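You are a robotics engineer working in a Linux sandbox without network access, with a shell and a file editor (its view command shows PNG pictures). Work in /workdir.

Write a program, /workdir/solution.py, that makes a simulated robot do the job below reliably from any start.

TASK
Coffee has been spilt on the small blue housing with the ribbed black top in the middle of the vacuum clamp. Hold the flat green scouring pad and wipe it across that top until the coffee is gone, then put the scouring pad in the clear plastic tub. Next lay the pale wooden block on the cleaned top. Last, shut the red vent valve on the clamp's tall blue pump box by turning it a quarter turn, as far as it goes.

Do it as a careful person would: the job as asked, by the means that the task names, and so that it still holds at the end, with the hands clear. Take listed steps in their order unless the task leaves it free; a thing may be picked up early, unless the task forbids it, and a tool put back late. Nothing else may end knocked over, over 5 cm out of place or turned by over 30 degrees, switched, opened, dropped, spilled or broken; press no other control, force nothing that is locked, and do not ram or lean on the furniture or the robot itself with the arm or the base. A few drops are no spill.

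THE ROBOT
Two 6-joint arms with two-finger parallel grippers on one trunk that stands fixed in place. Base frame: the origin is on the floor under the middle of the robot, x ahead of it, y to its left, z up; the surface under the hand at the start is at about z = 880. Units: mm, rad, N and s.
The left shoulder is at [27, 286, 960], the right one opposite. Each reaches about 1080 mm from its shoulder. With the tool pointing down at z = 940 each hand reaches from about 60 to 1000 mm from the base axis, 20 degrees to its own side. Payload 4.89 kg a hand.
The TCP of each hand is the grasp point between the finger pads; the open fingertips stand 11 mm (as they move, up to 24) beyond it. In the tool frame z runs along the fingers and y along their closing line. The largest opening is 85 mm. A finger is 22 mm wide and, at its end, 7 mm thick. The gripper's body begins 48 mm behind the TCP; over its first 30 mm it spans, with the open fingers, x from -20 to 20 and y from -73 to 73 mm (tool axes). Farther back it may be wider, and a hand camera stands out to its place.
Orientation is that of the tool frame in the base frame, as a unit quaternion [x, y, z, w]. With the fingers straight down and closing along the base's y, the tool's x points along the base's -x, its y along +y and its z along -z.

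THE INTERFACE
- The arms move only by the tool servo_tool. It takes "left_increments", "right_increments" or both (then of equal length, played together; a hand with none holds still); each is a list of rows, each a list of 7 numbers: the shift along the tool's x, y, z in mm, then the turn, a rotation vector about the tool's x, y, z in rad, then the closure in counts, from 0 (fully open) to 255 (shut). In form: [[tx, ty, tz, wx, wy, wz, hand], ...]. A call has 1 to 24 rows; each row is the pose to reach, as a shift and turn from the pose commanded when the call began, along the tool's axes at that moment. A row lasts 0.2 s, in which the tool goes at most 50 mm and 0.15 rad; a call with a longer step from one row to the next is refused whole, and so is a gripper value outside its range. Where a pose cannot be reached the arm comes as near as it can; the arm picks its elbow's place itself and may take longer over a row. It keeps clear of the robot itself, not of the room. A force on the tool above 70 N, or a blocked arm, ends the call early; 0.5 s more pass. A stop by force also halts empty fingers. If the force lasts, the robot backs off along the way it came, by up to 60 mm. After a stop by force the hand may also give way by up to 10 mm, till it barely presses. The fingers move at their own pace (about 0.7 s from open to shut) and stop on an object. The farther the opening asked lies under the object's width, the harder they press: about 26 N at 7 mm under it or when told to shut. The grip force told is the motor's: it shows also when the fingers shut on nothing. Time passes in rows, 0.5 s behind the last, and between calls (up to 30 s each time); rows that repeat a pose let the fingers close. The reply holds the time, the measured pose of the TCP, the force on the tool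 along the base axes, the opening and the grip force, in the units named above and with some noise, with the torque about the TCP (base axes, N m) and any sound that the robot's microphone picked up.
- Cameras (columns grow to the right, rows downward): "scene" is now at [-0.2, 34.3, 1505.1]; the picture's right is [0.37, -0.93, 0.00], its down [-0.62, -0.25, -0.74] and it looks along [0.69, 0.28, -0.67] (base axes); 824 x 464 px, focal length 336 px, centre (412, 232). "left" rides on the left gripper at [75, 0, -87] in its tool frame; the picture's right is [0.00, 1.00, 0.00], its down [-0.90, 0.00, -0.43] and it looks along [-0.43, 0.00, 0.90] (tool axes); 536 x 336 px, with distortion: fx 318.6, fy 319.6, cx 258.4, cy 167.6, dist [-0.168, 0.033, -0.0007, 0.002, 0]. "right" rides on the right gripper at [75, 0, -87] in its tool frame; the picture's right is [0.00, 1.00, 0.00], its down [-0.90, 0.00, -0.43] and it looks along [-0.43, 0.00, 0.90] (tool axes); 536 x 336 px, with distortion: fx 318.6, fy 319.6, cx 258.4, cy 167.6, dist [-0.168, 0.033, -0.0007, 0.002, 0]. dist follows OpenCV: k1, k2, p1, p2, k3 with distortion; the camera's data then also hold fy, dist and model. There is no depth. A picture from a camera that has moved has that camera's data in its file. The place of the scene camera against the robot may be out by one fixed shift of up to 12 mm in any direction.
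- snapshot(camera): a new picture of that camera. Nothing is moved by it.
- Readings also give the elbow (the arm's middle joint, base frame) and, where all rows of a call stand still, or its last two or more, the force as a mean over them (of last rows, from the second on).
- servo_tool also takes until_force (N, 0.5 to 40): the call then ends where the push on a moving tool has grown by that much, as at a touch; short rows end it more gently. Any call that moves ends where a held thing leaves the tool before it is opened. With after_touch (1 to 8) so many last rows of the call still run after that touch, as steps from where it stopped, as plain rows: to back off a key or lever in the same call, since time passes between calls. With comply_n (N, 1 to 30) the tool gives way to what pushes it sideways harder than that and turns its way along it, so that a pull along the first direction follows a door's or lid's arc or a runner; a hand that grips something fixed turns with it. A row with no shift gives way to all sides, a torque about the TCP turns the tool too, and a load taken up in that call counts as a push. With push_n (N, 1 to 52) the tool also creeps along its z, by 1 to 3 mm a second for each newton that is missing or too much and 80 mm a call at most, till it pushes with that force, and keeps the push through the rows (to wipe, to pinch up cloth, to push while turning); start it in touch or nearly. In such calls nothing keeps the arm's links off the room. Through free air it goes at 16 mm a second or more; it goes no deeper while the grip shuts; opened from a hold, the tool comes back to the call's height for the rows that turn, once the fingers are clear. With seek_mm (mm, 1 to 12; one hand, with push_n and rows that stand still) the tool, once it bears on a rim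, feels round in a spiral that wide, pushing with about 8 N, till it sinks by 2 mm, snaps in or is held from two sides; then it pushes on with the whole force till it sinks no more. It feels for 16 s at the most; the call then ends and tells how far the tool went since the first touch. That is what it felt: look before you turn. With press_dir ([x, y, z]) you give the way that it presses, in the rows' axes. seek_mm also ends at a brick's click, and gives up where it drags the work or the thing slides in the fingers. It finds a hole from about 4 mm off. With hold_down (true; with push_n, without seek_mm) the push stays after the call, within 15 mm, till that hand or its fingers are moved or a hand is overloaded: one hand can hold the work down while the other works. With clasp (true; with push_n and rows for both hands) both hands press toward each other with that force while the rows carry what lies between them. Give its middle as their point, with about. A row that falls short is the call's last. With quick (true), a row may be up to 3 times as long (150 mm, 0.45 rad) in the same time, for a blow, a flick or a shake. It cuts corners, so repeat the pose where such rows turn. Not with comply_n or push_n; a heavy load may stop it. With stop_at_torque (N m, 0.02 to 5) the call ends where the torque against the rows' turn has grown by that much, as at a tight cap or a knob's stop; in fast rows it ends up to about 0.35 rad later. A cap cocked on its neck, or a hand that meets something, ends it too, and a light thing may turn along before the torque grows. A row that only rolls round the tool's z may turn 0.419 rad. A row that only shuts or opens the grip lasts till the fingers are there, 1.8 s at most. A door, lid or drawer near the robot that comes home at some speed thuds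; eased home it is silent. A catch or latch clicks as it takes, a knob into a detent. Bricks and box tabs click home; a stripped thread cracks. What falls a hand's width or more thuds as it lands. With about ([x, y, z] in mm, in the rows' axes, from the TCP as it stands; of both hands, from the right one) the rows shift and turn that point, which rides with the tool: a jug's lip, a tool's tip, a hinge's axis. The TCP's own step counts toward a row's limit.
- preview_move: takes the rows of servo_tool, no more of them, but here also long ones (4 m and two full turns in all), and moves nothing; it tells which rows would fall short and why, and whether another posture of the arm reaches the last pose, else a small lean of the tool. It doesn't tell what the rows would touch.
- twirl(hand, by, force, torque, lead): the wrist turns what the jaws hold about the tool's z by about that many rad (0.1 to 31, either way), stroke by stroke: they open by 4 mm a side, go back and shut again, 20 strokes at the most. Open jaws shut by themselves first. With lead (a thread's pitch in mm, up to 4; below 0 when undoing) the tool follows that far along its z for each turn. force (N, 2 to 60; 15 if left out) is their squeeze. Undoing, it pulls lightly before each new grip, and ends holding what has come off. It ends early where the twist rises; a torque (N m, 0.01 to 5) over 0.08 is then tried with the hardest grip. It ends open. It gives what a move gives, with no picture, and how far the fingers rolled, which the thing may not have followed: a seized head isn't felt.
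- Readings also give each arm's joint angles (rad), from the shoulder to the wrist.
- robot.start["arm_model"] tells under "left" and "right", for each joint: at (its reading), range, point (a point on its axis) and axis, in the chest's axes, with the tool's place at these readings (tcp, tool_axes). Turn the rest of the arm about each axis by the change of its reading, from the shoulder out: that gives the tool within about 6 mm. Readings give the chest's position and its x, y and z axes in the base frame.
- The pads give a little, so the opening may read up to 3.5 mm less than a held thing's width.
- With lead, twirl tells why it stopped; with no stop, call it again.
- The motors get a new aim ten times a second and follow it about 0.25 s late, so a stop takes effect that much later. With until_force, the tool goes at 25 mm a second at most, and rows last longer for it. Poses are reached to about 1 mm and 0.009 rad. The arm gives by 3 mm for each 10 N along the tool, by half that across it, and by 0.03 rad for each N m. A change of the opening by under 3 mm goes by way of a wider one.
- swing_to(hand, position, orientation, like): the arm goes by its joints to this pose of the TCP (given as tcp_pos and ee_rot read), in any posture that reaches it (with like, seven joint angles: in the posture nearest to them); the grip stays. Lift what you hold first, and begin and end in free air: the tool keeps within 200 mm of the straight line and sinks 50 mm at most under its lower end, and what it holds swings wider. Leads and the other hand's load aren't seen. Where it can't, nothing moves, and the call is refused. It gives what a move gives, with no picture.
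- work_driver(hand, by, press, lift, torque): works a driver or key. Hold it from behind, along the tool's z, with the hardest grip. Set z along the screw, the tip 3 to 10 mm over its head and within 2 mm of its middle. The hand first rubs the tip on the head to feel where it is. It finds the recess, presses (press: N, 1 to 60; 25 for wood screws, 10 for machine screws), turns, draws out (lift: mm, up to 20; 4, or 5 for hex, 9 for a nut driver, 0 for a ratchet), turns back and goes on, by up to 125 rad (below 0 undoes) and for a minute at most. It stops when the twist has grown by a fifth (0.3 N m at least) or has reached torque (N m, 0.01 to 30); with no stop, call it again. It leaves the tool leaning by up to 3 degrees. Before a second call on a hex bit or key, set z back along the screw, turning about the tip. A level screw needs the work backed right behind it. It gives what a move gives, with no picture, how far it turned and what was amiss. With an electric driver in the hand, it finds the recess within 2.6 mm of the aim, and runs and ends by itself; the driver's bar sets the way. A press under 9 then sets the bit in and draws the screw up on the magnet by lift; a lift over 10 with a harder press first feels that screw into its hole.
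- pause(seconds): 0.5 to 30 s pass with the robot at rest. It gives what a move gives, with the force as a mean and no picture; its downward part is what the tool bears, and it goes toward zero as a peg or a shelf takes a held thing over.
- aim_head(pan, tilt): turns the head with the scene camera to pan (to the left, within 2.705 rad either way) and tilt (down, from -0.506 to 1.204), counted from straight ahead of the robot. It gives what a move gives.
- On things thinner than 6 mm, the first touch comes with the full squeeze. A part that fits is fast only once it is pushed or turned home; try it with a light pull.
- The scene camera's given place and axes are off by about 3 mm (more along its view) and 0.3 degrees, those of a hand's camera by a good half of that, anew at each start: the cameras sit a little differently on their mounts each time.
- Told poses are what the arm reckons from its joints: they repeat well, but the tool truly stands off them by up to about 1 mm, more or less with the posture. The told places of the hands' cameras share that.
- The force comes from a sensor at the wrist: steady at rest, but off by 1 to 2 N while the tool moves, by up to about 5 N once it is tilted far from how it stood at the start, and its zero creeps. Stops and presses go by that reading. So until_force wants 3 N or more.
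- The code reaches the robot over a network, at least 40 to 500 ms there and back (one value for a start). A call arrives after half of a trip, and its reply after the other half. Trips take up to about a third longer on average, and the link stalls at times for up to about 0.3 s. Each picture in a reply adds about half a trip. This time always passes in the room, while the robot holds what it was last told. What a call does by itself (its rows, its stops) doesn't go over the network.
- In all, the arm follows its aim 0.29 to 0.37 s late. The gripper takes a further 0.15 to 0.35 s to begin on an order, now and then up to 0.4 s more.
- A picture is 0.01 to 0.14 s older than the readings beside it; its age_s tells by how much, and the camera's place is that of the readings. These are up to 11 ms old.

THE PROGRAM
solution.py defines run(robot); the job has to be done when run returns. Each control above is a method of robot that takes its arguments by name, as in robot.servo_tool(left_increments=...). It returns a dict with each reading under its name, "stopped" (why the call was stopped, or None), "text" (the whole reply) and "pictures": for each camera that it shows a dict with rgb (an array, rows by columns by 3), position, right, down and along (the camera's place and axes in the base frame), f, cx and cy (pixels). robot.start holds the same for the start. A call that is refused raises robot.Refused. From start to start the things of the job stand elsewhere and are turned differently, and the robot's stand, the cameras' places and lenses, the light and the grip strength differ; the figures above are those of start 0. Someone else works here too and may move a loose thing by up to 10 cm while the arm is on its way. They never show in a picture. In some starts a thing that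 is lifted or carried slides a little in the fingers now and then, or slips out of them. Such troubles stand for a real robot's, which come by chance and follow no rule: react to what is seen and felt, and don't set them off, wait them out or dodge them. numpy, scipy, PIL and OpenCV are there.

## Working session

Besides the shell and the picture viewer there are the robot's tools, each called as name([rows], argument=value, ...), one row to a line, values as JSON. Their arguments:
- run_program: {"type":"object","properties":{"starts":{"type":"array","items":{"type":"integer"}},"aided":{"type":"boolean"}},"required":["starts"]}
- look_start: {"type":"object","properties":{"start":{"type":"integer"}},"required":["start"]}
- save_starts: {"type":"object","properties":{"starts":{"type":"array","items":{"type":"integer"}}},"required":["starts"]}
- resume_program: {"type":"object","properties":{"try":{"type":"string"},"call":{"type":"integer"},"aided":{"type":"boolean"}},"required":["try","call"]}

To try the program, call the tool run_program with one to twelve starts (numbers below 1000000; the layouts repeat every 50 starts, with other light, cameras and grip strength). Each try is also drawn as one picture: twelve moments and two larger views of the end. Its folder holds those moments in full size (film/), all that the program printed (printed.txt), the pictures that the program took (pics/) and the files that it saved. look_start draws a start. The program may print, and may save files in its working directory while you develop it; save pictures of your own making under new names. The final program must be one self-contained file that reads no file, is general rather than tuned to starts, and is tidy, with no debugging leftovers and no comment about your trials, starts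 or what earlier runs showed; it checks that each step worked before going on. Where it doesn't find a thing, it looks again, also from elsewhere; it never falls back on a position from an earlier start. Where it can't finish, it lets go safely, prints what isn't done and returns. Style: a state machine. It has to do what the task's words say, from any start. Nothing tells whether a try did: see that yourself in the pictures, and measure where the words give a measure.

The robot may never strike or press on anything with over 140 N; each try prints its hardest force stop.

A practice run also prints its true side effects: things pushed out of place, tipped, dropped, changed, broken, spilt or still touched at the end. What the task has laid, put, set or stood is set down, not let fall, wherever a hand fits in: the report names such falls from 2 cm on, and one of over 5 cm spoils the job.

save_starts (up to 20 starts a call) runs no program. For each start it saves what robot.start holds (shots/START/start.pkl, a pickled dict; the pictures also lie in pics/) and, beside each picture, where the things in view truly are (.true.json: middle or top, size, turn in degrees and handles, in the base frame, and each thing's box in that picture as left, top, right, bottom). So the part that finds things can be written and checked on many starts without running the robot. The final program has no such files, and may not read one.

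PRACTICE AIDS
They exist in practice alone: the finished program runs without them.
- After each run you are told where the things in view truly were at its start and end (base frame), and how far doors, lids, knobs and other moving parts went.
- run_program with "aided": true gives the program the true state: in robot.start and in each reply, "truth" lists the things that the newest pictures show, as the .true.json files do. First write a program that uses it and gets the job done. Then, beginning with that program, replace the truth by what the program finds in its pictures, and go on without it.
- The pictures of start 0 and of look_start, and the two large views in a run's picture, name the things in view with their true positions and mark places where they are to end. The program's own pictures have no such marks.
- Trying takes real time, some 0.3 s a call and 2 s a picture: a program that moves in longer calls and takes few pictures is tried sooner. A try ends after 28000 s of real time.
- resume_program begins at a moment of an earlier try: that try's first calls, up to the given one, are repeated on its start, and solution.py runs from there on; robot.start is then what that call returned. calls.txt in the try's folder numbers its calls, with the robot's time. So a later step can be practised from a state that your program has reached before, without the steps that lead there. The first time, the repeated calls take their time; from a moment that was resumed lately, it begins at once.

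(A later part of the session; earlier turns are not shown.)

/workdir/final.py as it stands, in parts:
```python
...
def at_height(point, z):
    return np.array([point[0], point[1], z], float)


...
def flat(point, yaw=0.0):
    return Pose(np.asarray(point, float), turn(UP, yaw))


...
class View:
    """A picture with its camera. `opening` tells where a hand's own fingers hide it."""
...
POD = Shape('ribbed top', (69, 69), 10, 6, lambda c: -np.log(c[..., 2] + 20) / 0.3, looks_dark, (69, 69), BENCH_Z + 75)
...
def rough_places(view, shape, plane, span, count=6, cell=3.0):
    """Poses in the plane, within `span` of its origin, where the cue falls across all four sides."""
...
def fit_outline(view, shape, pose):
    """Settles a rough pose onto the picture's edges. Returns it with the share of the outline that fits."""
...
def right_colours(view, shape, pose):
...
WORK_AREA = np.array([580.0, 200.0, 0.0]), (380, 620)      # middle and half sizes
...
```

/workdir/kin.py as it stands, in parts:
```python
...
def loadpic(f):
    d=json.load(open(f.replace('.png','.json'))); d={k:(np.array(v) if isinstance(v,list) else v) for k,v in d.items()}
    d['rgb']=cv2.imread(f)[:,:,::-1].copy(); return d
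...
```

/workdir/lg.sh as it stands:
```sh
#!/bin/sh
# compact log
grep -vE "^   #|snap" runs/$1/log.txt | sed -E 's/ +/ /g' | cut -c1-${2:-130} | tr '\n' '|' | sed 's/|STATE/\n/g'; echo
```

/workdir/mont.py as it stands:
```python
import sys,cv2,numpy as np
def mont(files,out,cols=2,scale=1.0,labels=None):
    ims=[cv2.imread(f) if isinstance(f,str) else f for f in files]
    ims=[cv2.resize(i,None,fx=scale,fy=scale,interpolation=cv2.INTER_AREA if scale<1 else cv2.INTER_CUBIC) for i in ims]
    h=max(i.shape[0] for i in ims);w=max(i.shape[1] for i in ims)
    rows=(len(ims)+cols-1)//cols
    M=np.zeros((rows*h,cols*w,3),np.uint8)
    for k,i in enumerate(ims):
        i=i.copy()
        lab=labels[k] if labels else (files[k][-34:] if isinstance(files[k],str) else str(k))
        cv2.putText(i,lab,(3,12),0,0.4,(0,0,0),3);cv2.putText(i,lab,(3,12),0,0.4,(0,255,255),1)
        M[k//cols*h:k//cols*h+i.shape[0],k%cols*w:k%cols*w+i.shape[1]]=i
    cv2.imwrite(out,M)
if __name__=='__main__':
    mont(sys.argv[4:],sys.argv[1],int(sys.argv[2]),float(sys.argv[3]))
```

run_program(starts=[4,6,7,9,12,23,24,33], aided=true)

```text
start 4: the program ran to its end; ended at 328 s after 165 calls; force stops 0; side effects: scourer was laid on the spill, not wiped over it; picture: runs/020_start4/film.png
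truly, at the start (base frame, mm): scouring pad middle [320.0, 163.0, 885.0], turned 90.0 degrees; plastic drip tub middle [572.0, 186.0, 905.0], turned 155.0 degrees; pine offcut middle [417.0, 50.0, 898.0], turned 87.0 degrees; vacuum clamp pod top [508.0, -260.0, 965.0], turned -90.0 degrees; vacuum clamp vent valve middle [773.0, -310.0, 1061.0], turned to 90.0 degrees (shut 0.0, open 90.0); vacuum clamp switch middle [333.0, -180.0, 916.0], slid to 0.0 (shut 0.0, open 14.0)
truly, at the end (base frame, mm): scouring pad middle [301.0, 50.0, 885.0], turned 86.0 degrees; plastic drip tub middle [572.0, 186.0, 905.0], turned 155.0 degrees; pine offcut middle [417.0, 50.0, 898.0], turned 87.0 degrees; vacuum clamp pod top [508.0, -260.0, 965.0], turned -90.0 degrees; vacuum clamp vent valve middle [773.0, -310.0, 1061.0], turned to 90.0 degrees (shut 0.0, open 90.0)
truly, parts that move: vacuum clamp vent valve turns from 0 (shut) to 90 (open) degrees: 90 at the start, 90 to 90 on the way, 90 at the end; vacuum clamp switch slides from 0 (shut) to 14 (open) mm: 0 at the start, 0 to 0 on the way, 0 at the end; cabinet hinge arm turns from 0 (shut) to 100 (open) degrees: -0 at the start, -0 to -0 on the way, -0 at the end; cabinet hinge arm turns from 0 (shut) to 100 (open) degrees: -0 at the start, -0 to -0 on the way, -0 at the end; cabinet hinge arm turns from 0 (shut) to 100 (open) degrees: -0 at the start, -0 to -0 on the way, -0 at the end; cabinet hinge arm turns from 0 (shut) to 100 (open) degrees: -0 at the start, -0 to -0 on the way, -0 at the end; cabinet hinge arm turns from 0 (shut) to 100 (open) degrees: -0 at the start, -0 to -0 on the way, -0 at the end; cabinet hinge arm turns from 0 (shut) to 100 (open) degrees: -0 at the start, -0 to -0 on the way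, -0 at the end
Not done: wiping the coffee off, putting the pad in the tub, laying the block on the top, shutting the vent valve

start 6: the program ran to its end; ended at 395 s after 154 calls; force stops 0; side effects: scourer was laid on the spill, not wiped over it; picture: runs/020_start6/film.png
truly, at the start (base frame, mm): scouring pad middle [318.0, 317.0, 885.0], turned -63.0 degrees; plastic drip tub middle [543.0, 349.0, 905.0], turned 180.0 degrees; pine offcut middle [516.0, 96.0, 898.0], turned 143.0 degrees; vacuum clamp pod top [458.0, -160.0, 965.0], turned -90.0 degrees; vacuum clamp vent valve middle [723.0, -210.0, 1061.0], turned to 90.0 degrees (shut 0.0, open 90.0); vacuum clamp switch middle [283.0, -80.0, 916.0], slid to 0.0 (shut 0.0, open 14.0); cabinet hinge arm middle [711.0, 350.0, 904.0], turned to -0.0 degrees (shut 0.0, open 100.0); cabinet hinge middle [711.0, 385.0, 891.0], turned -90.0 degrees; cabinet hinge arm middle [712.0, 450.0, 904.0], turned to -0.0 degrees (shut 0.0, open 100.0); cabinet hinge arm middle [783.0, 351.0, 904.0], turned to -0.0 degrees (shut 0.0, open 100.0)
truly, at the end (base frame, mm): scouring pad middle [231.0, 246.0, 885.0], turned -63.0 degrees; plastic drip tub middle [543.0, 349.0, 905.0], turned 180.0 degrees; pine offcut middle [516.0, 96.0, 898.0], turned 143.0 degrees; vacuum clamp pod top [458.0, -160.0, 965.0], turned -90.0 degrees; vacuum clamp vent valve middle [723.0, -210.0, 1061.0], turned to 90.0 degrees (shut 0.0, open 90.0); bare fibreboard door middle [458.0, -674.0, 925.0], turned -88.0 degrees; bare fibreboard door middle [458.0, -672.0, 907.0], turned -89.0 degrees; bare fibreboard door middle [458.0, -670.0, 889.0], turned -90.0 degrees; cabinet hinge arm middle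 [711.0, 350.0, 904.0], turned to -0.0 degrees (shut 0.0, open 100.0)
truly, parts that move: vacuum clamp vent valve turns from 0 (shut) to 90 (open) degrees: 90 at the start, 90 to 90 on the way, 90 at the end; vacuum clamp switch slides from 0 (shut) to 14 (open) mm: 0 at the start, 0 to 0 on the way, 0 at the end; cabinet hinge arm turns from 0 (shut) to 100 (open) degrees: -0 at the start, -0 to -0 on the way, -0 at the end; cabinet hinge arm turns from 0 (shut) to 100 (open) degrees: -0 at the start, -0 to -0 on the way, -0 at the end; cabinet hinge arm turns from 0 (shut) to 100 (open) degrees: -0 at the start, -0 to -0 on the way, -0 at the end; cabinet hinge arm turns from 0 (shut) to 100 (open) degrees: -0 at the start, -0 to -0 on the way, -0 at the end; cabinet hinge arm turns from 0 (shut) to 100 (open) degrees: -0 at the start, -0 to -0 on the way, -0 at the end; cabinet hinge arm turns from 0 (shut) to 100 (open) degrees: -0 at the start, -0 to -0 on the way, -0 at the end
Not done: wiping the coffee off, putting the pad in the tub, laying the block on the top, shutting the vent valve

start 7: the program ran to its end; ended at 319 s after 135 calls; force stops 0; side effects: scourer was laid on the spill, not wiped over it; picture: runs/020_start7/film.png
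truly, at the start (base frame, mm): scouring pad middle [353.0, 15.0, 885.0], turned -141.0 degrees; plastic drip tub middle [450.0, 387.0, 905.0], turned 166.0 degrees; pine offcut middle [365.0, 223.0, 898.0], turned 153.0 degrees; vacuum clamp pod top [458.0, -210.0, 965.0], turned -90.0 degrees; vacuum clamp vent valve middle [723.0, -260.0, 1061.0], turned to 90.0 degrees (shut 0.0, open 90.0); vacuum clamp switch middle [283.0, -130.0, 916.0], slid to 0.0 (shut 0.0, open 14.0)
truly, at the end (base frame, mm): scouring pad middle [263.0, 140.0, 885.0], turned -139.0 degrees; plastic drip tub middle [450.0, 387.0, 905.0], turned 166.0 degrees; pine offcut middle [365.0, 223.0, 898.0], turned 153.0 degrees; vacuum clamp pod top [458.0, -210.0, 965.0], turned -90.0 degrees; vacuum clamp vent valve middle [723.0, -260.0, 1061.0], turned to 90.0 degrees (shut 0.0, open 90.0); bare fibreboard door middle [458.0, -724.0, 925.0], turned -88.0 degrees; bare fibreboard door middle [458.0, -722.0, 907.0], turned -89.0 degrees; cabinet hinge arm middle [712.0, 299.0, 904.0], turned to -0.0 degrees (shut 0.0, open 100.0); bare fibreboard door middle [458.0, -720.0, 889.0], turned -90.0 degrees; cabinet hinge arm middle [712.0, 400.0, 904.0], turned to -0.0 degrees (shut 0.0, open 100.0)
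truly, parts that move: vacuum clamp vent valve turns from 0 (shut) to 90 (open) degrees: 90 at the start, 90 to 90 on the way, 90 at the end; vacuum clamp switch slides from 0 (shut) to 14 (open) mm: 0 at the start, 0 to 0 on the way, 0 at the end; cabinet hinge arm turns from 0 (shut) to 100 (open) degrees: -0 at the start, -0 to -0 on the way, -0 at the end; cabinet hinge arm turns from 0 (shut) to 100 (open) degrees: -0 at the start, -0 to -0 on the way, -0 at the end; cabinet hinge arm turns from 0 (shut) to 100 (open) degrees: -0 at the start, -0 to -0 on the way, -0 at the end; cabinet hinge arm turns from 0 (shut) to 100 (open) degrees: -0 at the start, -0 to -0 on the way, -0 at the end; cabinet hinge arm turns from 0 (shut) to 100 (open) degrees: -0 at the start, -0 to -0 on the way, -0 at the end; cabinet hinge arm turns from 0 (shut) to 100 (open) degrees: -0 at the start, -0 to -0 on the way, -0 at the end
Not done: wiping the coffee off, putting the pad in the tub, laying the block on the top, shutting the vent valve

start 9: the program ran to its end; ended at 328 s after 142 calls; force stops 0; side effects: scourer was laid on the spill, not wiped over it; picture: runs/020_start9/film.png
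truly, at the start (base frame, mm): scouring pad middle [419.0, 343.0, 885.0], turned 83.0 degrees; plastic drip tub middle [669.0, 131.0, 905.0], turned 177.0 degrees; pine offcut middle [517.0, 88.0, 898.0], turned -84.0 degrees; vacuum clamp pod top [508.0, -210.0, 965.0], turned -90.0 degrees; vacuum clamp vent valve middle [773.0, -260.0, 1061.0], turned to 90.0 degrees (shut 0.0, open 90.0); vacuum clamp switch middle [333.0, -130.0, 916.0], slid to 0.0 (shut 0.0, open 14.0)
truly, at the end (base frame, mm): scouring pad middle [300.0, 10.0, 885.0], turned 67.0 degrees; plastic drip tub middle [669.0, 131.0, 905.0], turned 177.0 degrees; pine offcut middle [517.0, 88.0, 898.0], turned -84.0 degrees; vacuum clamp pod top [508.0, -210.0, 965.0], turned -90.0 degrees; vacuum clamp vent valve middle [773.0, -260.0, 1061.0], turned to 90.0 degrees (shut 0.0, open 90.0); bare fibreboard door middle [508.0, -724.0, 925.0], turned -88.0 degrees; bare fibreboard door middle [508.0, -722.0, 907.0], turned -89.0 degrees
truly, parts that move: vacuum clamp vent valve turns from 0 (shut) to 90 (open) degrees: 90 at the start, 90 to 90 on the way, 90 at the end; vacuum clamp switch slides from 0 (shut) to 14 (open) mm: 0 at the start, 0 to 0 on the way, 0 at the end; cabinet hinge arm turns from 0 (shut) to 100 (open) degrees: -0 at the start, -0 to -0 on the way, -0 at the end; cabinet hinge arm turns from 0 (shut) to 100 (open) degrees: -0 at the start, -0 to -0 on the way, -0 at the end; cabinet hinge arm turns from 0 (shut) to 100 (open) degrees: -0 at the start, -0 to -0 on the way, -0 at the end; cabinet hinge arm turns from 0 (shut) to 100 (open) degrees: -0 at the start, -0 to -0 on the way, -0 at the end; cabinet hinge arm turns from 0 (shut) to 100 (open) degrees: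 -0 at the start, -0 to -0 on the way, -0 at the end; cabinet hinge arm turns from 0 (shut) to 100 (open) degrees: -0 at the start, -0 to -0 on the way, -0 at the end
Not done: wiping the coffee off, putting the pad in the tub, laying the block on the top, shutting the vent valve

start 12: the program ran to its end; ended at 429 s after 192 calls; force stops 0; side effects: scourer was laid on the spill, not wiped over it; picture: runs/020_start12/film.png
truly, at the start (base frame, mm): scouring pad middle [391.0, 111.0, 885.0], turned -103.0 degrees; plastic drip tub middle [426.0, 315.0, 905.0], turned -159.0 degrees; pine offcut middle [790.0, -76.0, 898.0], turned -5.0 degrees; vacuum clamp pod top [458.0, -260.0, 965.0], turned -90.0 degrees; vacuum clamp vent valve middle [723.0, -310.0, 1061.0], turned to 90.0 degrees (shut 0.0, open 90.0); vacuum clamp switch middle [283.0, -180.0, 916.0], slid to 0.0 (shut 0.0, open 14.0)
truly, at the end (base frame, mm): scouring pad middle [253.0, 46.0, 885.0], turned -105.0 degrees; plastic drip tub middle [426.0, 315.0, 905.0], turned -159.0 degrees; pine offcut middle [790.0, -76.0, 898.0], turned -5.0 degrees; vacuum clamp pod top [458.0, -260.0, 965.0], turned -90.0 degrees; vacuum clamp vent valve middle [723.0, -310.0, 1061.0], turned to 90.0 degrees (shut 0.0, open 90.0); cabinet hinge arm middle [712.0, 350.0, 904.0], turned to -0.0 degrees (shut 0.0, open 100.0); bare fibreboard door middle [458.0, -774.0, 925.0], turned -88.0 degrees; cabinet hinge arm middle [712.0, 249.0, 904.0], turned to -0.0 degrees (shut 0.0, open 100.0)
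truly, parts that move: vacuum clamp vent valve turns from 0 (shut) to 90 (open) degrees: 90 at the start, 90 to 90 on the way, 90 at the end; vacuum clamp switch slides from 0 (shut) to 14 (open) mm: 0 at the start, 0 to 0 on the way, 0 at the end; cabinet hinge arm turns from 0 (shut) to 100 (open) degrees: -0 at the start, -0 to -0 on the way, -0 at the end; cabinet hinge arm turns from 0 (shut) to 100 (open) degrees: -0 at the start, -0 to -0 on the way, -0 at the end; cabinet hinge arm turns from 0 (shut) to 100 (open) degrees: -0 at the start, -0 to -0 on the way, -0 at the end; cabinet hinge arm turns from 0 (shut) to 100 (open) degrees: -0 at the start, -0 to -0 on the way, -0 at the end; cabinet hinge arm turns from 0 (shut) to 100 (open) degrees: -0 at the start, -0 to -0 on the way, -0 at the end; cabinet hinge arm turns from 0 (shut) to 100 (open) degrees: -0 at the start, -0 to -0 on the way, -0 at the end
survey: the ribbed top is nowhere to be seen
survey: the ribbed top is nowhere to be seen
Not done: wiping the coffee off, putting the pad in the tub, laying the block on the top, shutting the vent valve

start 23: the program ran to its end; ended at 342 s after 151 calls; force stops 0; side effects: scourer was laid on the spill, not wiped over it; picture: runs/020_start23/film.png
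truly, at the start (base frame, mm): scouring pad middle [347.0, 408.0, 885.0], turned 96.0 degrees; plastic drip tub middle [545.0, 523.0, 905.0], turned 2.0 degrees; pine offcut middle [412.0, 181.0, 898.0], turned 77.0 degrees; vacuum clamp pod top [458.0, -210.0, 965.0], turned -90.0 degrees; vacuum clamp vent valve middle [723.0, -260.0, 1061.0], turned to 90.0 degrees (shut 0.0, open 90.0); vacuum clamp switch middle [283.0, -130.0, 916.0], slid to 0.0 (shut 0.0, open 14.0)
truly, at the end (base frame, mm): scouring pad middle [255.0, 41.0, 885.0], turned 72.0 degrees; plastic drip tub middle [545.0, 523.0, 905.0], turned 2.0 degrees; pine offcut middle [412.0, 181.0, 898.0], turned 77.0 degrees; vacuum clamp pod top [458.0, -210.0, 965.0], turned -90.0 degrees; vacuum clamp vent valve middle [723.0, -260.0, 1061.0], turned to 90.0 degrees (shut 0.0, open 90.0); bare fibreboard door middle [458.0, -724.0, 925.0], turned -88.0 degrees; bare fibreboard door middle [458.0, -722.0, 907.0], turned -89.0 degrees; cabinet hinge arm middle [711.0, 300.0, 904.0], turned to -0.0 degrees (shut 0.0, open 100.0); cabinet hinge arm middle [712.0, 400.0, 904.0], turned to -0.0 degrees (shut 0.0, open 100.0); bare fibreboard door middle [458.0, -720.0, 889.0], turned -90.0 degrees
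truly, parts that move: vacuum clamp vent valve turns from 0 (shut) to 90 (open) degrees: 90 at the start, 90 to 90 on the way, 90 at the end; vacuum clamp switch slides from 0 (shut) to 14 (open) mm: 0 at the start, 0 to 0 on the way, 0 at the end; cabinet hinge arm turns from 0 (shut) to 100 (open) degrees: -0 at the start, -0 to -0 on the way, -0 at the end; cabinet hinge arm turns from 0 (shut) to 100 (open) degrees: -0 at the start, -0 to -0 on the way, -0 at the end; cabinet hinge arm turns from 0 (shut) to 100 (open) degrees: -0 at the start, -0 to -0 on the way, -0 at the end; cabinet hinge arm turns from 0 (shut) to 100 (open) degrees: -0 at the start, -0 to -0 on the way, -0 at the end; cabinet hinge arm turns from 0 (shut) to 100 (open) degrees: -0 at the start, -0 to -0 on the way, -0 at the end; cabinet hinge arm turns from 0 (shut) to 100 (open) degrees: -0 at the start, -0 to -0 on the way, -0 at the end
Not done: wiping the coffee off, putting the pad in the tub, laying the block on the top, shutting the vent valve

start 24: the program ran to its end; ended at 330 s after 146 calls; force stops 0; side effects: scourer was laid on the spill, not wiped over it; picture: runs/020_start24/film.png
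truly, at the start (base frame, mm): scouring pad middle [337.0, 377.0, 885.0], turned -71.0 degrees; plastic drip tub middle [517.0, 648.0, 905.0], turned -64.0 degrees; pine offcut middle [626.0, 146.0, 898.0], turned -154.0 degrees; vacuum clamp pod top [458.0, -160.0, 965.0], turned -90.0 degrees; vacuum clamp vent valve middle [723.0, -210.0, 1061.0], turned to 90.0 degrees (shut 0.0, open 90.0); vacuum clamp switch middle [283.0, -80.0, 916.0], slid to 0.0 (shut 0.0, open 14.0); cabinet hinge arm middle [712.0, 349.0, 904.0], turned to -0.0 degrees (shut 0.0, open 100.0); cabinet hinge middle [711.0, 384.0, 891.0], turned -90.0 degrees; cabinet hinge arm middle [712.0, 450.0, 904.0], turned to -0.0 degrees (shut 0.0, open 100.0); screw box middle [798.0, 590.0, 1367.0], turned -93.0 degrees
truly, at the end (base frame, mm): scouring pad middle [241.0, 183.0, 885.0], turned -71.0 degrees; plastic drip tub middle [517.0, 648.0, 905.0], turned -64.0 degrees; pine offcut middle [626.0, 146.0, 898.0], turned -154.0 degrees; vacuum clamp pod top [458.0, -160.0, 965.0], turned -90.0 degrees; vacuum clamp vent valve middle [723.0, -210.0, 1061.0], turned to 90.0 degrees (shut 0.0, open 90.0); bare fibreboard door middle [458.0, -674.0, 925.0], turned -88.0 degrees; bare fibreboard door middle [458.0, -672.0, 907.0], turned -89.0 degrees; bare fibreboard door middle [458.0, -670.0, 889.0], turned -90.0 degrees; cabinet hinge arm middle [712.0, 349.0, 904.0], turned to -0.0 degrees (shut 0.0, open 100.0)
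truly, parts that move: vacuum clamp vent valve turns from 0 (shut) to 90 (open) degrees: 90 at the start, 90 to 90 on the way, 90 at the end; vacuum clamp switch slides from 0 (shut) to 14 (open) mm: 0 at the start, 0 to 0 on the way, 0 at the end; cabinet hinge arm turns from 0 (shut) to 100 (open) degrees: -0 at the start, -0 to -0 on the way, -0 at the end; cabinet hinge arm turns from 0 (shut) to 100 (open) degrees: -0 at the start, -0 to -0 on the way, -0 at the end; cabinet hinge arm turns from 0 (shut) to 100 (open) degrees: -0 at the start, -0 to -0 on the way, -0 at the end; cabinet hinge arm turns from 0 (shut) to 100 (open) degrees: -0 at the start, -0 to -0 on the way, -0 at the end; cabinet hinge arm turns from 0 (shut) to 100 (open) degrees: -0 at the start, -0 to -0 on the way, -0 at the end; cabinet hinge arm turns from 0 (shut) to 100 (open) degrees: -0 at the start, -0 to -0 on the way, -0 at the end
Not done: wiping the coffee off, putting the pad in the tub, laying the block on the top, shutting the vent valve

start 33: the program ran to its end; ended at 295 s after 129 calls; force stops 0; side effects: scourer was laid on the spill, not wiped over it; picture: runs/020_start33/film.png
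truly, at the start (base frame, mm): scouring pad middle [435.0, 53.0, 885.0], turned 48.0 degrees; plastic drip tub middle [427.0, 256.0, 905.0], turned -175.0 degrees; pine offcut middle [783.0, 23.0, 898.0], turned -59.0 degrees; vacuum clamp pod top [558.0, -260.0, 965.0], turned -90.0 degrees; vacuum clamp vent valve middle [823.0, -310.0, 1061.0], turned to 90.0 degrees (shut 0.0, open 90.0); vacuum clamp switch middle [383.0, -180.0, 916.0], slid to 0.0 (shut 0.0, open 14.0)
truly, at the end (base frame, mm): scouring pad middle [341.0, -50.0, 885.0], turned 47.0 degrees; plastic drip tub middle [427.0, 256.0, 905.0], turned -175.0 degrees; pine offcut middle [783.0, 23.0, 898.0], turned -59.0 degrees; vacuum clamp pod top [558.0, -260.0, 965.0], turned -90.0 degrees; vacuum clamp vent valve middle [823.0, -310.0, 1061.0], turned to 90.0 degrees (shut 0.0, open 90.0)
truly, parts that move: vacuum clamp vent valve turns from 0 (shut) to 90 (open) degrees: 90 at the start, 90 to 90 on the way, 90 at the end; vacuum clamp switch slides from 0 (shut) to 14 (open) mm: 0 at the start, 0 to 0 on the way, 0 at the end; cabinet hinge arm turns from 0 (shut) to 100 (open) degrees: -0 at the start, -0 to -0 on the way, -0 at the end; cabinet hinge arm turns from 0 (shut) to 100 (open) degrees: -0 at the start, -0 to -0 on the way, -0 at the end; cabinet hinge arm turns from 0 (shut) to 100 (open) degrees: -0 at the start, -0 to -0 on the way, -0 at the end; cabinet hinge arm turns from 0 (shut) to 100 (open) degrees: -0 at the start, -0 to -0 on the way, -0 at the end; cabinet hinge arm turns from 0 (shut) to 100 (open) degrees: -0 at the start, -0 to -0 on the way, -0 at the end; cabinet hinge arm turns from 0 (shut) to 100 (open) degrees: -0 at the start, -0 to -0 on the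 way, -0 at the end
Not done: wiping the coffee off, putting the pad in the tub, laying the block on the top, shutting the vent valve
```

```bash
cd /workdir; for s in 4 9 12 23; do ./lg.sh 020_start$s 110 | cut -c1-520 | head -7; echo; done
```

```text
STATE survey #0 t0.0| locate control strip (345.8,-265.7,910.0) 0.7 q0.35 | locate tub (578.8,180.8,930.0) 155.6 q1.00 ERR [ 6.8 -5.2 0. ]| locate block None | locate ribbed top (508.3,-258.6,965.0) -0.1 q1.00 ERR [0.3 1.4 0. ]| locate ribbed top (509.0,-260.2,965.0) -0.2 q1.00 ERR [ 1. -0.2 0. ]
 map_bench #10 t16.8| locate tub (571.9,187.8,930.0) 155.7 q1.00 ERR [-0.1 1.8 0. ]| locate tub (573.2,186.5,930.0) 155.7 q1.00 ERR [1.2 0.5 0. ]| bench_edge 277.8097102762697| locate block None | locate block None | locate block None | locate block None | locate block None | locate block None | locate block (418.4,50.8,916.0) 87.5 q1.00 ERR [1.4 0.8 0. ]| locate block (418.3,51.4,916.0) 87.4 q1.00 ERR [1.3 1.4 0. ]
 find_pad #29 t42.7| loose_pad (320.7,165.3,891.4) 90.2 tilt 2 ctr [321. 165. 887.] TRUE [320.0, 163.0, 885.0] y90.0 t0
 slide_pad #32 t45.0| plan_push face -90 d75 shift [-23. -96. 0.]| pad_lies_at True| pad_lies_at True
 find_pad #41 t63.5| loose_pad (311.2,72.6,890.3) 86.3 tilt 1 ctr [311. 73. 886.] TRUE [310.0, 71.0, 885.0] y86.0 t0
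 slide_pad #44 t66.0| plan_push face -94 d75 shift [-13. -36. 0.]| pad_lies_at True
 find_pad #51 t79.8| loose_pad (305.8,36.5,890.1) 86.4 tilt 1 ctr [306. 37. 886.] TRUE [305.0, 35.0, 885.0] y86.0 t0

STATE survey #0 t0.0| locate control strip (329.3,-210.8,910.0) 0.4 q0.03 | locate tub (660.3,129.8,930.0) 176.9 q1.00 ERR [-8.7 -1.2 0. ]| locate block (508.8,86.9,916.0) 95.2 q1.00 ERR [-8.2 -1.1 0. ]| locate ribbed top (507.2,-210.4,965.0) -0.1 q1.00 ERR [-0.8 -0.4 0. ]| locate ribbed top (507.1,-210.2,965.0) -0.2 q1.00 ERR [-0.9 -0.2 0. ]
 map_bench #10 t17.5| locate tub (672.6,129.1,930.0) 176.7 q1.00 ERR [ 3.6 -1.9 0. ]| locate tub (667.4,130.1,930.0) 176.6 q1.00 ERR [-1.6 -0.9 0. ]| bench_edge 278.6892290733754| locate block (518.4,87.3,916.0) 95.3 q1.00 ERR [ 1.4 -0.7 0. ]
 find_pad #23 t37.0| loose_pad (420.2,342.5,887.8) 83.0 tilt 0 ctr [420. 342. 883.] TRUE [419.0, 343.0, 885.0] y83.0 t0
 slide_pad #26 t40.5| plan_push face -97 d75 shift [-121. -330. 0.]| pad_lies_at True| pad_lies_at False
 find_pad #37 t74.3| loose_pad (325.8,56.0,888.5) 67.4 tilt 1 ctr [326. 56. 884.] TRUE [325.0, 56.0, 885.0] y68.0 t0
 slide_pad #40 t77.0| plan_push face -113 d75 shift [-33. -42. 0.]| pad_lies_at True
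 find_pad #47 t92.4| loose_pad (301.5,9.4,888.4) 67.1 tilt 2 ctr [301. 9. 884.] TRUE [300.0, 10.0, 885.0] y67.0 t0

STATE survey #0 t0.0| locate control strip None | locate tub (419.2,317.5,930.0) 20.8 q1.00 ERR [-6.8 2.5 0. ]| locate block (782.6,-69.7,916.0) 175.1 q1.00 ERR [-7.4 6.3 0. ]| locate control strip None | locate control strip None | locate control strip None | locate control strip None | locate control strip None | locate control strip None | locate control strip None |SETBACK Setback the ribbed top is nowhere to be seen
 survey #25 t39.5| locate control strip None | locate tub (419.1,317.6,930.0) 20.8 q1.00 ERR [-6.9 2.6 0. ]| locate block (782.6,-69.9,916.0) 174.7 q1.00 ERR [-7.4 6.1 0. ]| locate control strip None | locate control strip None | locate control strip None | locate control strip None | locate control strip None | locate control strip None | locate control strip None |SETBACK Setback the ribbed top is nowhere to be seen
 survey #49 t76.7| locate control strip (284.8,-254.1,910.0) 2.0 q0.25 | locate tub (419.0,317.5,930.0) 20.8 q1.00 ERR [-7. 2.5 0. ]| locate block (782.5,-69.7,916.0) 174.7 q1.00 ERR [-7.5 6.3 0. ]| locate ribbed top (455.7,-259.7,965.0) -0.0 q1.00 ERR [-2.3 0.3 0. ]| locate ribbed top (457.3,-258.2,965.0) -0.0 q1.00 ERR [-0.7 1.8 0. ]
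 map_bench #58 t92.8| locate tub (423.5,311.5,930.0) 20.6 q1.00 ERR [-2.5 -3.5 0. ]| locate tub (427.6,314.1,930.0) 20.6 q1.00 ERR [ 1.6 -0.9 0. ]| bench_edge 226.8540015813266| locate block (789.1,-74.7,916.0) 174.9 q1.00 ERR [-0.9 1.3 0. ]
 find_pad #72 t120.7| loose_pad (389.9,109.9,888.7) 76.6 tilt 0 ctr [390. 110. 884.] TRUE [391.0, 111.0, 885.0] y-103.0 t0
 slide_pad #76 t130.9| plan_push face 166 d50 shift [-113. 12. 0.]| pad_lies_at True| pad_lies_at True
 find_pad #85 t152.3| loose_pad (278.5,132.8,890.0) 76.1 tilt 1 ctr [278. 133. 886.] TRUE [280.0, 134.0, 885.0] y-104.0 t0

STATE survey #0 t0.0| locate control strip (284.1,-210.9,910.0) 1.0 q0.17 | locate tub (542.5,519.0,930.0) 1.7 q1.00 ERR [-2.5 -4. 0. ]| locate block (407.9,176.8,916.0) 76.3 q0.91 ERR [-4.1 -4.2 0. ]| locate ribbed top (456.8,-210.1,965.0) 89.9 q1.00 ERR [-1.2 -0.1 0. ]| locate ribbed top (459.3,-209.8,965.0) 89.9 q1.00 ERR [1.3 0.2 0. ]
 map_bench #10 t17.9| locate tub (545.1,521.5,930.0) 1.3 q1.00 ERR [ 0.1 -1.5 0. ]| locate tub (544.9,525.5,930.0) 1.4 q1.00 ERR [-0.1 2.5 0. ]| bench_edge 228.60897890748538| locate block (413.3,181.5,916.0) 76.4 q1.00 ERR [1.3 0.5 0. ]
 find_pad #23 t38.1| loose_pad (347.9,408.5,888.3) 95.8 tilt 0 ctr [348. 408. 884.] TRUE [347.0, 408.0, 885.0] y96.0 t0
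 slide_pad #26 t41.4| plan_push face -174 d50 shift [-27. -12. 0.]| pad_lies_at True
 find_pad #33 t56.8| loose_pad (320.6,403.2,888.2) 95.5 tilt 0 ctr [321. 403. 884.] TRUE [320.0, 403.0, 885.0] y96.0 t0
 slide_pad #36 t59.1| plan_push face -84 d75 shift [ -42. -354. 0.]| pad_lies_at True| pad_lies_at False
 find_pad #46 t89.5| loose_pad (279.6,104.4,889.5) 73.4 tilt 2 ctr [280. 104. 885.] TRUE [279.0, 103.0, 885.0] y74.0 t0
```

```bash
cd /workdir && for s in 6 ; do ./lg.sh 020_start$s 60 | cut -c1-200 | sed -n 8,14p; done; python3 - <<'E'
import re,glob,numpy as np
# planned vs achieved pushes
for f in sorted(glob.glob('/workdir/runs/0[12][90]_start*/log.txt')):
    if '/010' in f: continue
    pad=None; pend=None
    for l in open(f):
        m=re.search(r'snap \w+ pad \[([-\d.]+), ([-\d.]+), [-\d.]+\] y([-\d.]+)',l)
        if m:
            pad=np.array(list(map(float,m.groups())))
            if pend and state=='find_pad':
                p0,face,d,sh=pend; mv=pad-p0; w=lambda a:(a+180)%360-180
                sl=w(np.degrees(np.arctan2(sh[1],sh[0]))-face); got=w(np.degrees(np.arctan2(mv[1],mv[0]))-face)
                if np.hypot(*mv[:2])>50: print(f[14:17],f'd{d} slew {sl:.0f} got {got:.0f} len {np.hypot(*mv[:2]):.0f} turn {w(mv[2]):.0f}',end=' | ')
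                pend=None
        if l.startswith('STATE'): state=l.split()[1]
        m=re.search(r'plan_push face ([-\d]+) d(\d+) shift \[\s*([-\d.]+)\s+([-\d.]+)',l)
        if m: pend=(pad,float(m[1]),m[2],(float(m[3]),float(m[4])))
E
```

```text
 slide_pad #47 t89.5| plan_push face -152 d50 shift [-68. -72. 0.]| pad_lies_at True| pad_lies_at True
 find_pad #56 t111.0| loose_pad (231.5,244.9,891.0) 117.5 tilt 1 ctr [231. 245. 8
 take_pad #59 t113.7| pad_lies_at False
 find_pad #64 t130.8| loose_pad (231.4,245.4,889.9) 117.5 tilt 1 ctr [231. 245. 8
 take_pad #68 t140.9| pad_lies_at False
 find_pad #73 t156.8| loose_pad (231.3,245.6,890.3) 117.6 tilt 1 ctr [231. 246. 8
 take_pad #77 t167.0| pad_lies_at False
019 d50 slew -13 got -3 len 112 turn -1 | 019 d50 slew 7 got 1 len 160 turn 0 | 019 d50 slew -6 got -1 len 204 turn 0 | 019 d50 slew 1 got 1 len 50 turn 0 | 019 d75 slew 6 got 1 len 99 turn 0 | 019 d50 slew -1 got 1 len 92 turn 0 | 019 d50 slew 0 got 1 len 277 turn 0 | 019 d75 slew 5 got 0 len 78 turn 0 | 019 d50 slew -18 got -4 len 228 turn 7 | 019 d75 slew 3 got 1 len 73 turn 0 | 019 d75 slew -13 got -7 len 118 turn -6 | 019 d75 slew -12 got -69 len 72 turn 3 | 019 d75 slew -13 got -5 len 67 turn -1 | 019 d75 slew 14 got 5 len 70 turn 2 | 019 d75 slew 1 got 0 len 240 turn 0 | 019 d75 slew 11 got 3 len 69 turn 1 | 019 d50 slew -1 got -1 len 90 turn 0 | 020 d50 slew 8 got 2 len 113 turn -1 | 020 d75 slew -10 got -3 len 92 turn -1 | 020 d75 slew -13 got -14 len 303 turn -22 | 020 d75 slew -16 got -5 len 66 turn -2 | 020 d75 slew -1 got -0 len 153 turn 0 | 020 d50 slew -1 got -0 len 153 turn 0 | 020 d75 slew 1 got 1 len 139 turn -1 | 020 d75 slew -13 got -6 len 93 turn -4 | 020 d50 slew 20 got 5 len 65 turn 0 | 020 d50 slew 19 got 5 len 93 turn 0 | 020 d50 slew 21 got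 8 len 62 turn 1 | 020 d75 slew -13 got -11 len 302 turn -15 | 020 d75 slew -15 got -6 len 52 turn -1 | 
```

```bash
cd /workdir && P=runs/020_start12/pics; python3 mont.py pics/m.png 2 0.7 $(ls $P/*.png | sed -n '4p;6,8p'); cat > t5.py <<'E'
import time,glob
exec(open('final.py').read())
from kin import loadpic
fs=sorted(glob.glob('runs/020_start12/pics/*.png'))[3:11]+[sorted(glob.glob(d+'/pics/*scene.png'))[1] for d in sorted(glob.glob('runs/0[12][890]_start*')) if '/010' not in d]
for f in fs:
    v=View(loadpic(f),None if 'scene' in f else 85); m,span=WORK_AREA
    pl=rough_places(v,POD,flat(at_height(m,POD.top)),span)
    print(f[5:],[(p.p[:2].round().tolist(),round(float(q),2),bool(right_colours(v,POD,p))) for p,q in sorted([fit_outline(v,POD,p) for p in pl],key=lambda x:-x[1])[:2]])
E
python3 t5.py
```

```text
020_start12/pics/005_scene.png [([453.0, -253.0], 0.82, True), ([434.0, -253.0], 0.73, True)]
020_start12/pics/007_scene.png [([454.0, -253.0], 0.84, True), ([685.0, 431.0], 0.8, True)]
020_start12/pics/010_right.png [([456.0, -260.0], 1.0, True), ([417.0, -259.0], 0.82, True)]
020_start12/pics/014_right.png [([454.0, -261.0], 0.72, True), ([454.0, -203.0], 0.62, True)]
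020_start12/pics/019_left.png [([570.0, 436.0], 0.53, False), ([693.0, 372.0], 0.31, False)]
020_start12/pics/023_left.png [([561.0, 388.0], 0.55, False), ([561.0, 388.0], 0.55, False)]
020_start12/pics/027_left.png [([722.0, 303.0], 0.45, True), ([801.0, 46.0], 0.39, True)]
020_start12/pics/030_left.png [([369.0, 102.0], 0.57, True), ([374.0, 124.0], 0.55, True)]
018_start1/pics/005_scene.png [([773.0, 400.0], 0.83, True), ([776.0, 473.0], 0.66, True)]
018_start2/pics/005_scene.png [([732.0, 511.0], 0.77, True), ([483.0, -160.0], 0.7, True)]
019_start12/pics/005_scene.png [([453.0, -253.0], 0.85, True), ([685.0, 429.0], 0.78, True)]
019_start2/pics/005_scene.png [([732.0, 511.0], 0.82, True), ([483.0, -160.0], 0.68, True)]
019_start23/pics/005_scene.png [([452.0, -211.0], 0.86, True), ([692.0, 470.0], 0.78, True)]
019_start27/pics/005_scene.png [([788.0, 511.0], 0.74, True), ([784.0, 440.0], 0.71, True)]
019_start36/pics/005_scene.png [([454.0, -208.0], 0.82, True), ([694.0, 310.0], 0.64, True)]
019_start4/pics/005_scene.png [([746.0, 351.0], 0.76, True), ([498.0, -265.0], 0.7, True)]
019_start6/pics/005_scene.png [([454.0, -166.0], 0.73, True), ([687.0, 512.0], 0.67, True)]
019_start7/pics/005_scene.png [([455.0, -197.0], 0.78, True), ([435.0, -197.0], 0.72, True)]
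020_start12/pics/005_scene.png [([453.0, -253.0], 0.82, True), ([434.0, -253.0], 0.73, True)]
020_start23/pics/005_scene.png [([452.0, -211.0], 0.83, True), ([692.0, 470.0], 0.76, True)]
020_start24/pics/005_scene.png [([686.0, 525.0], 0.72, True), ([436.0, -148.0], 0.62, True)]
020_start33/pics/005_scene.png [([543.0, -252.0], 0.7, True), ([784.0, 435.0], 0.65, True)]
020_start4/pics/005_scene.png [([746.0, 352.0], 0.74, True), ([498.0, -265.0], 0.7, True)]
020_start6/pics/005_scene.png [([454.0, -166.0], 0.73, True), ([687.0, 512.0], 0.67, True)]
020_start7/pics/005_scene.png [([455.0, -197.0], 0.78, True), ([435.0, -197.0], 0.72, True)]
020_start9/pics/005_scene.png [([501.0, -211.0], 0.82, True), ([481.0, -210.0], 0.73, True)]
```

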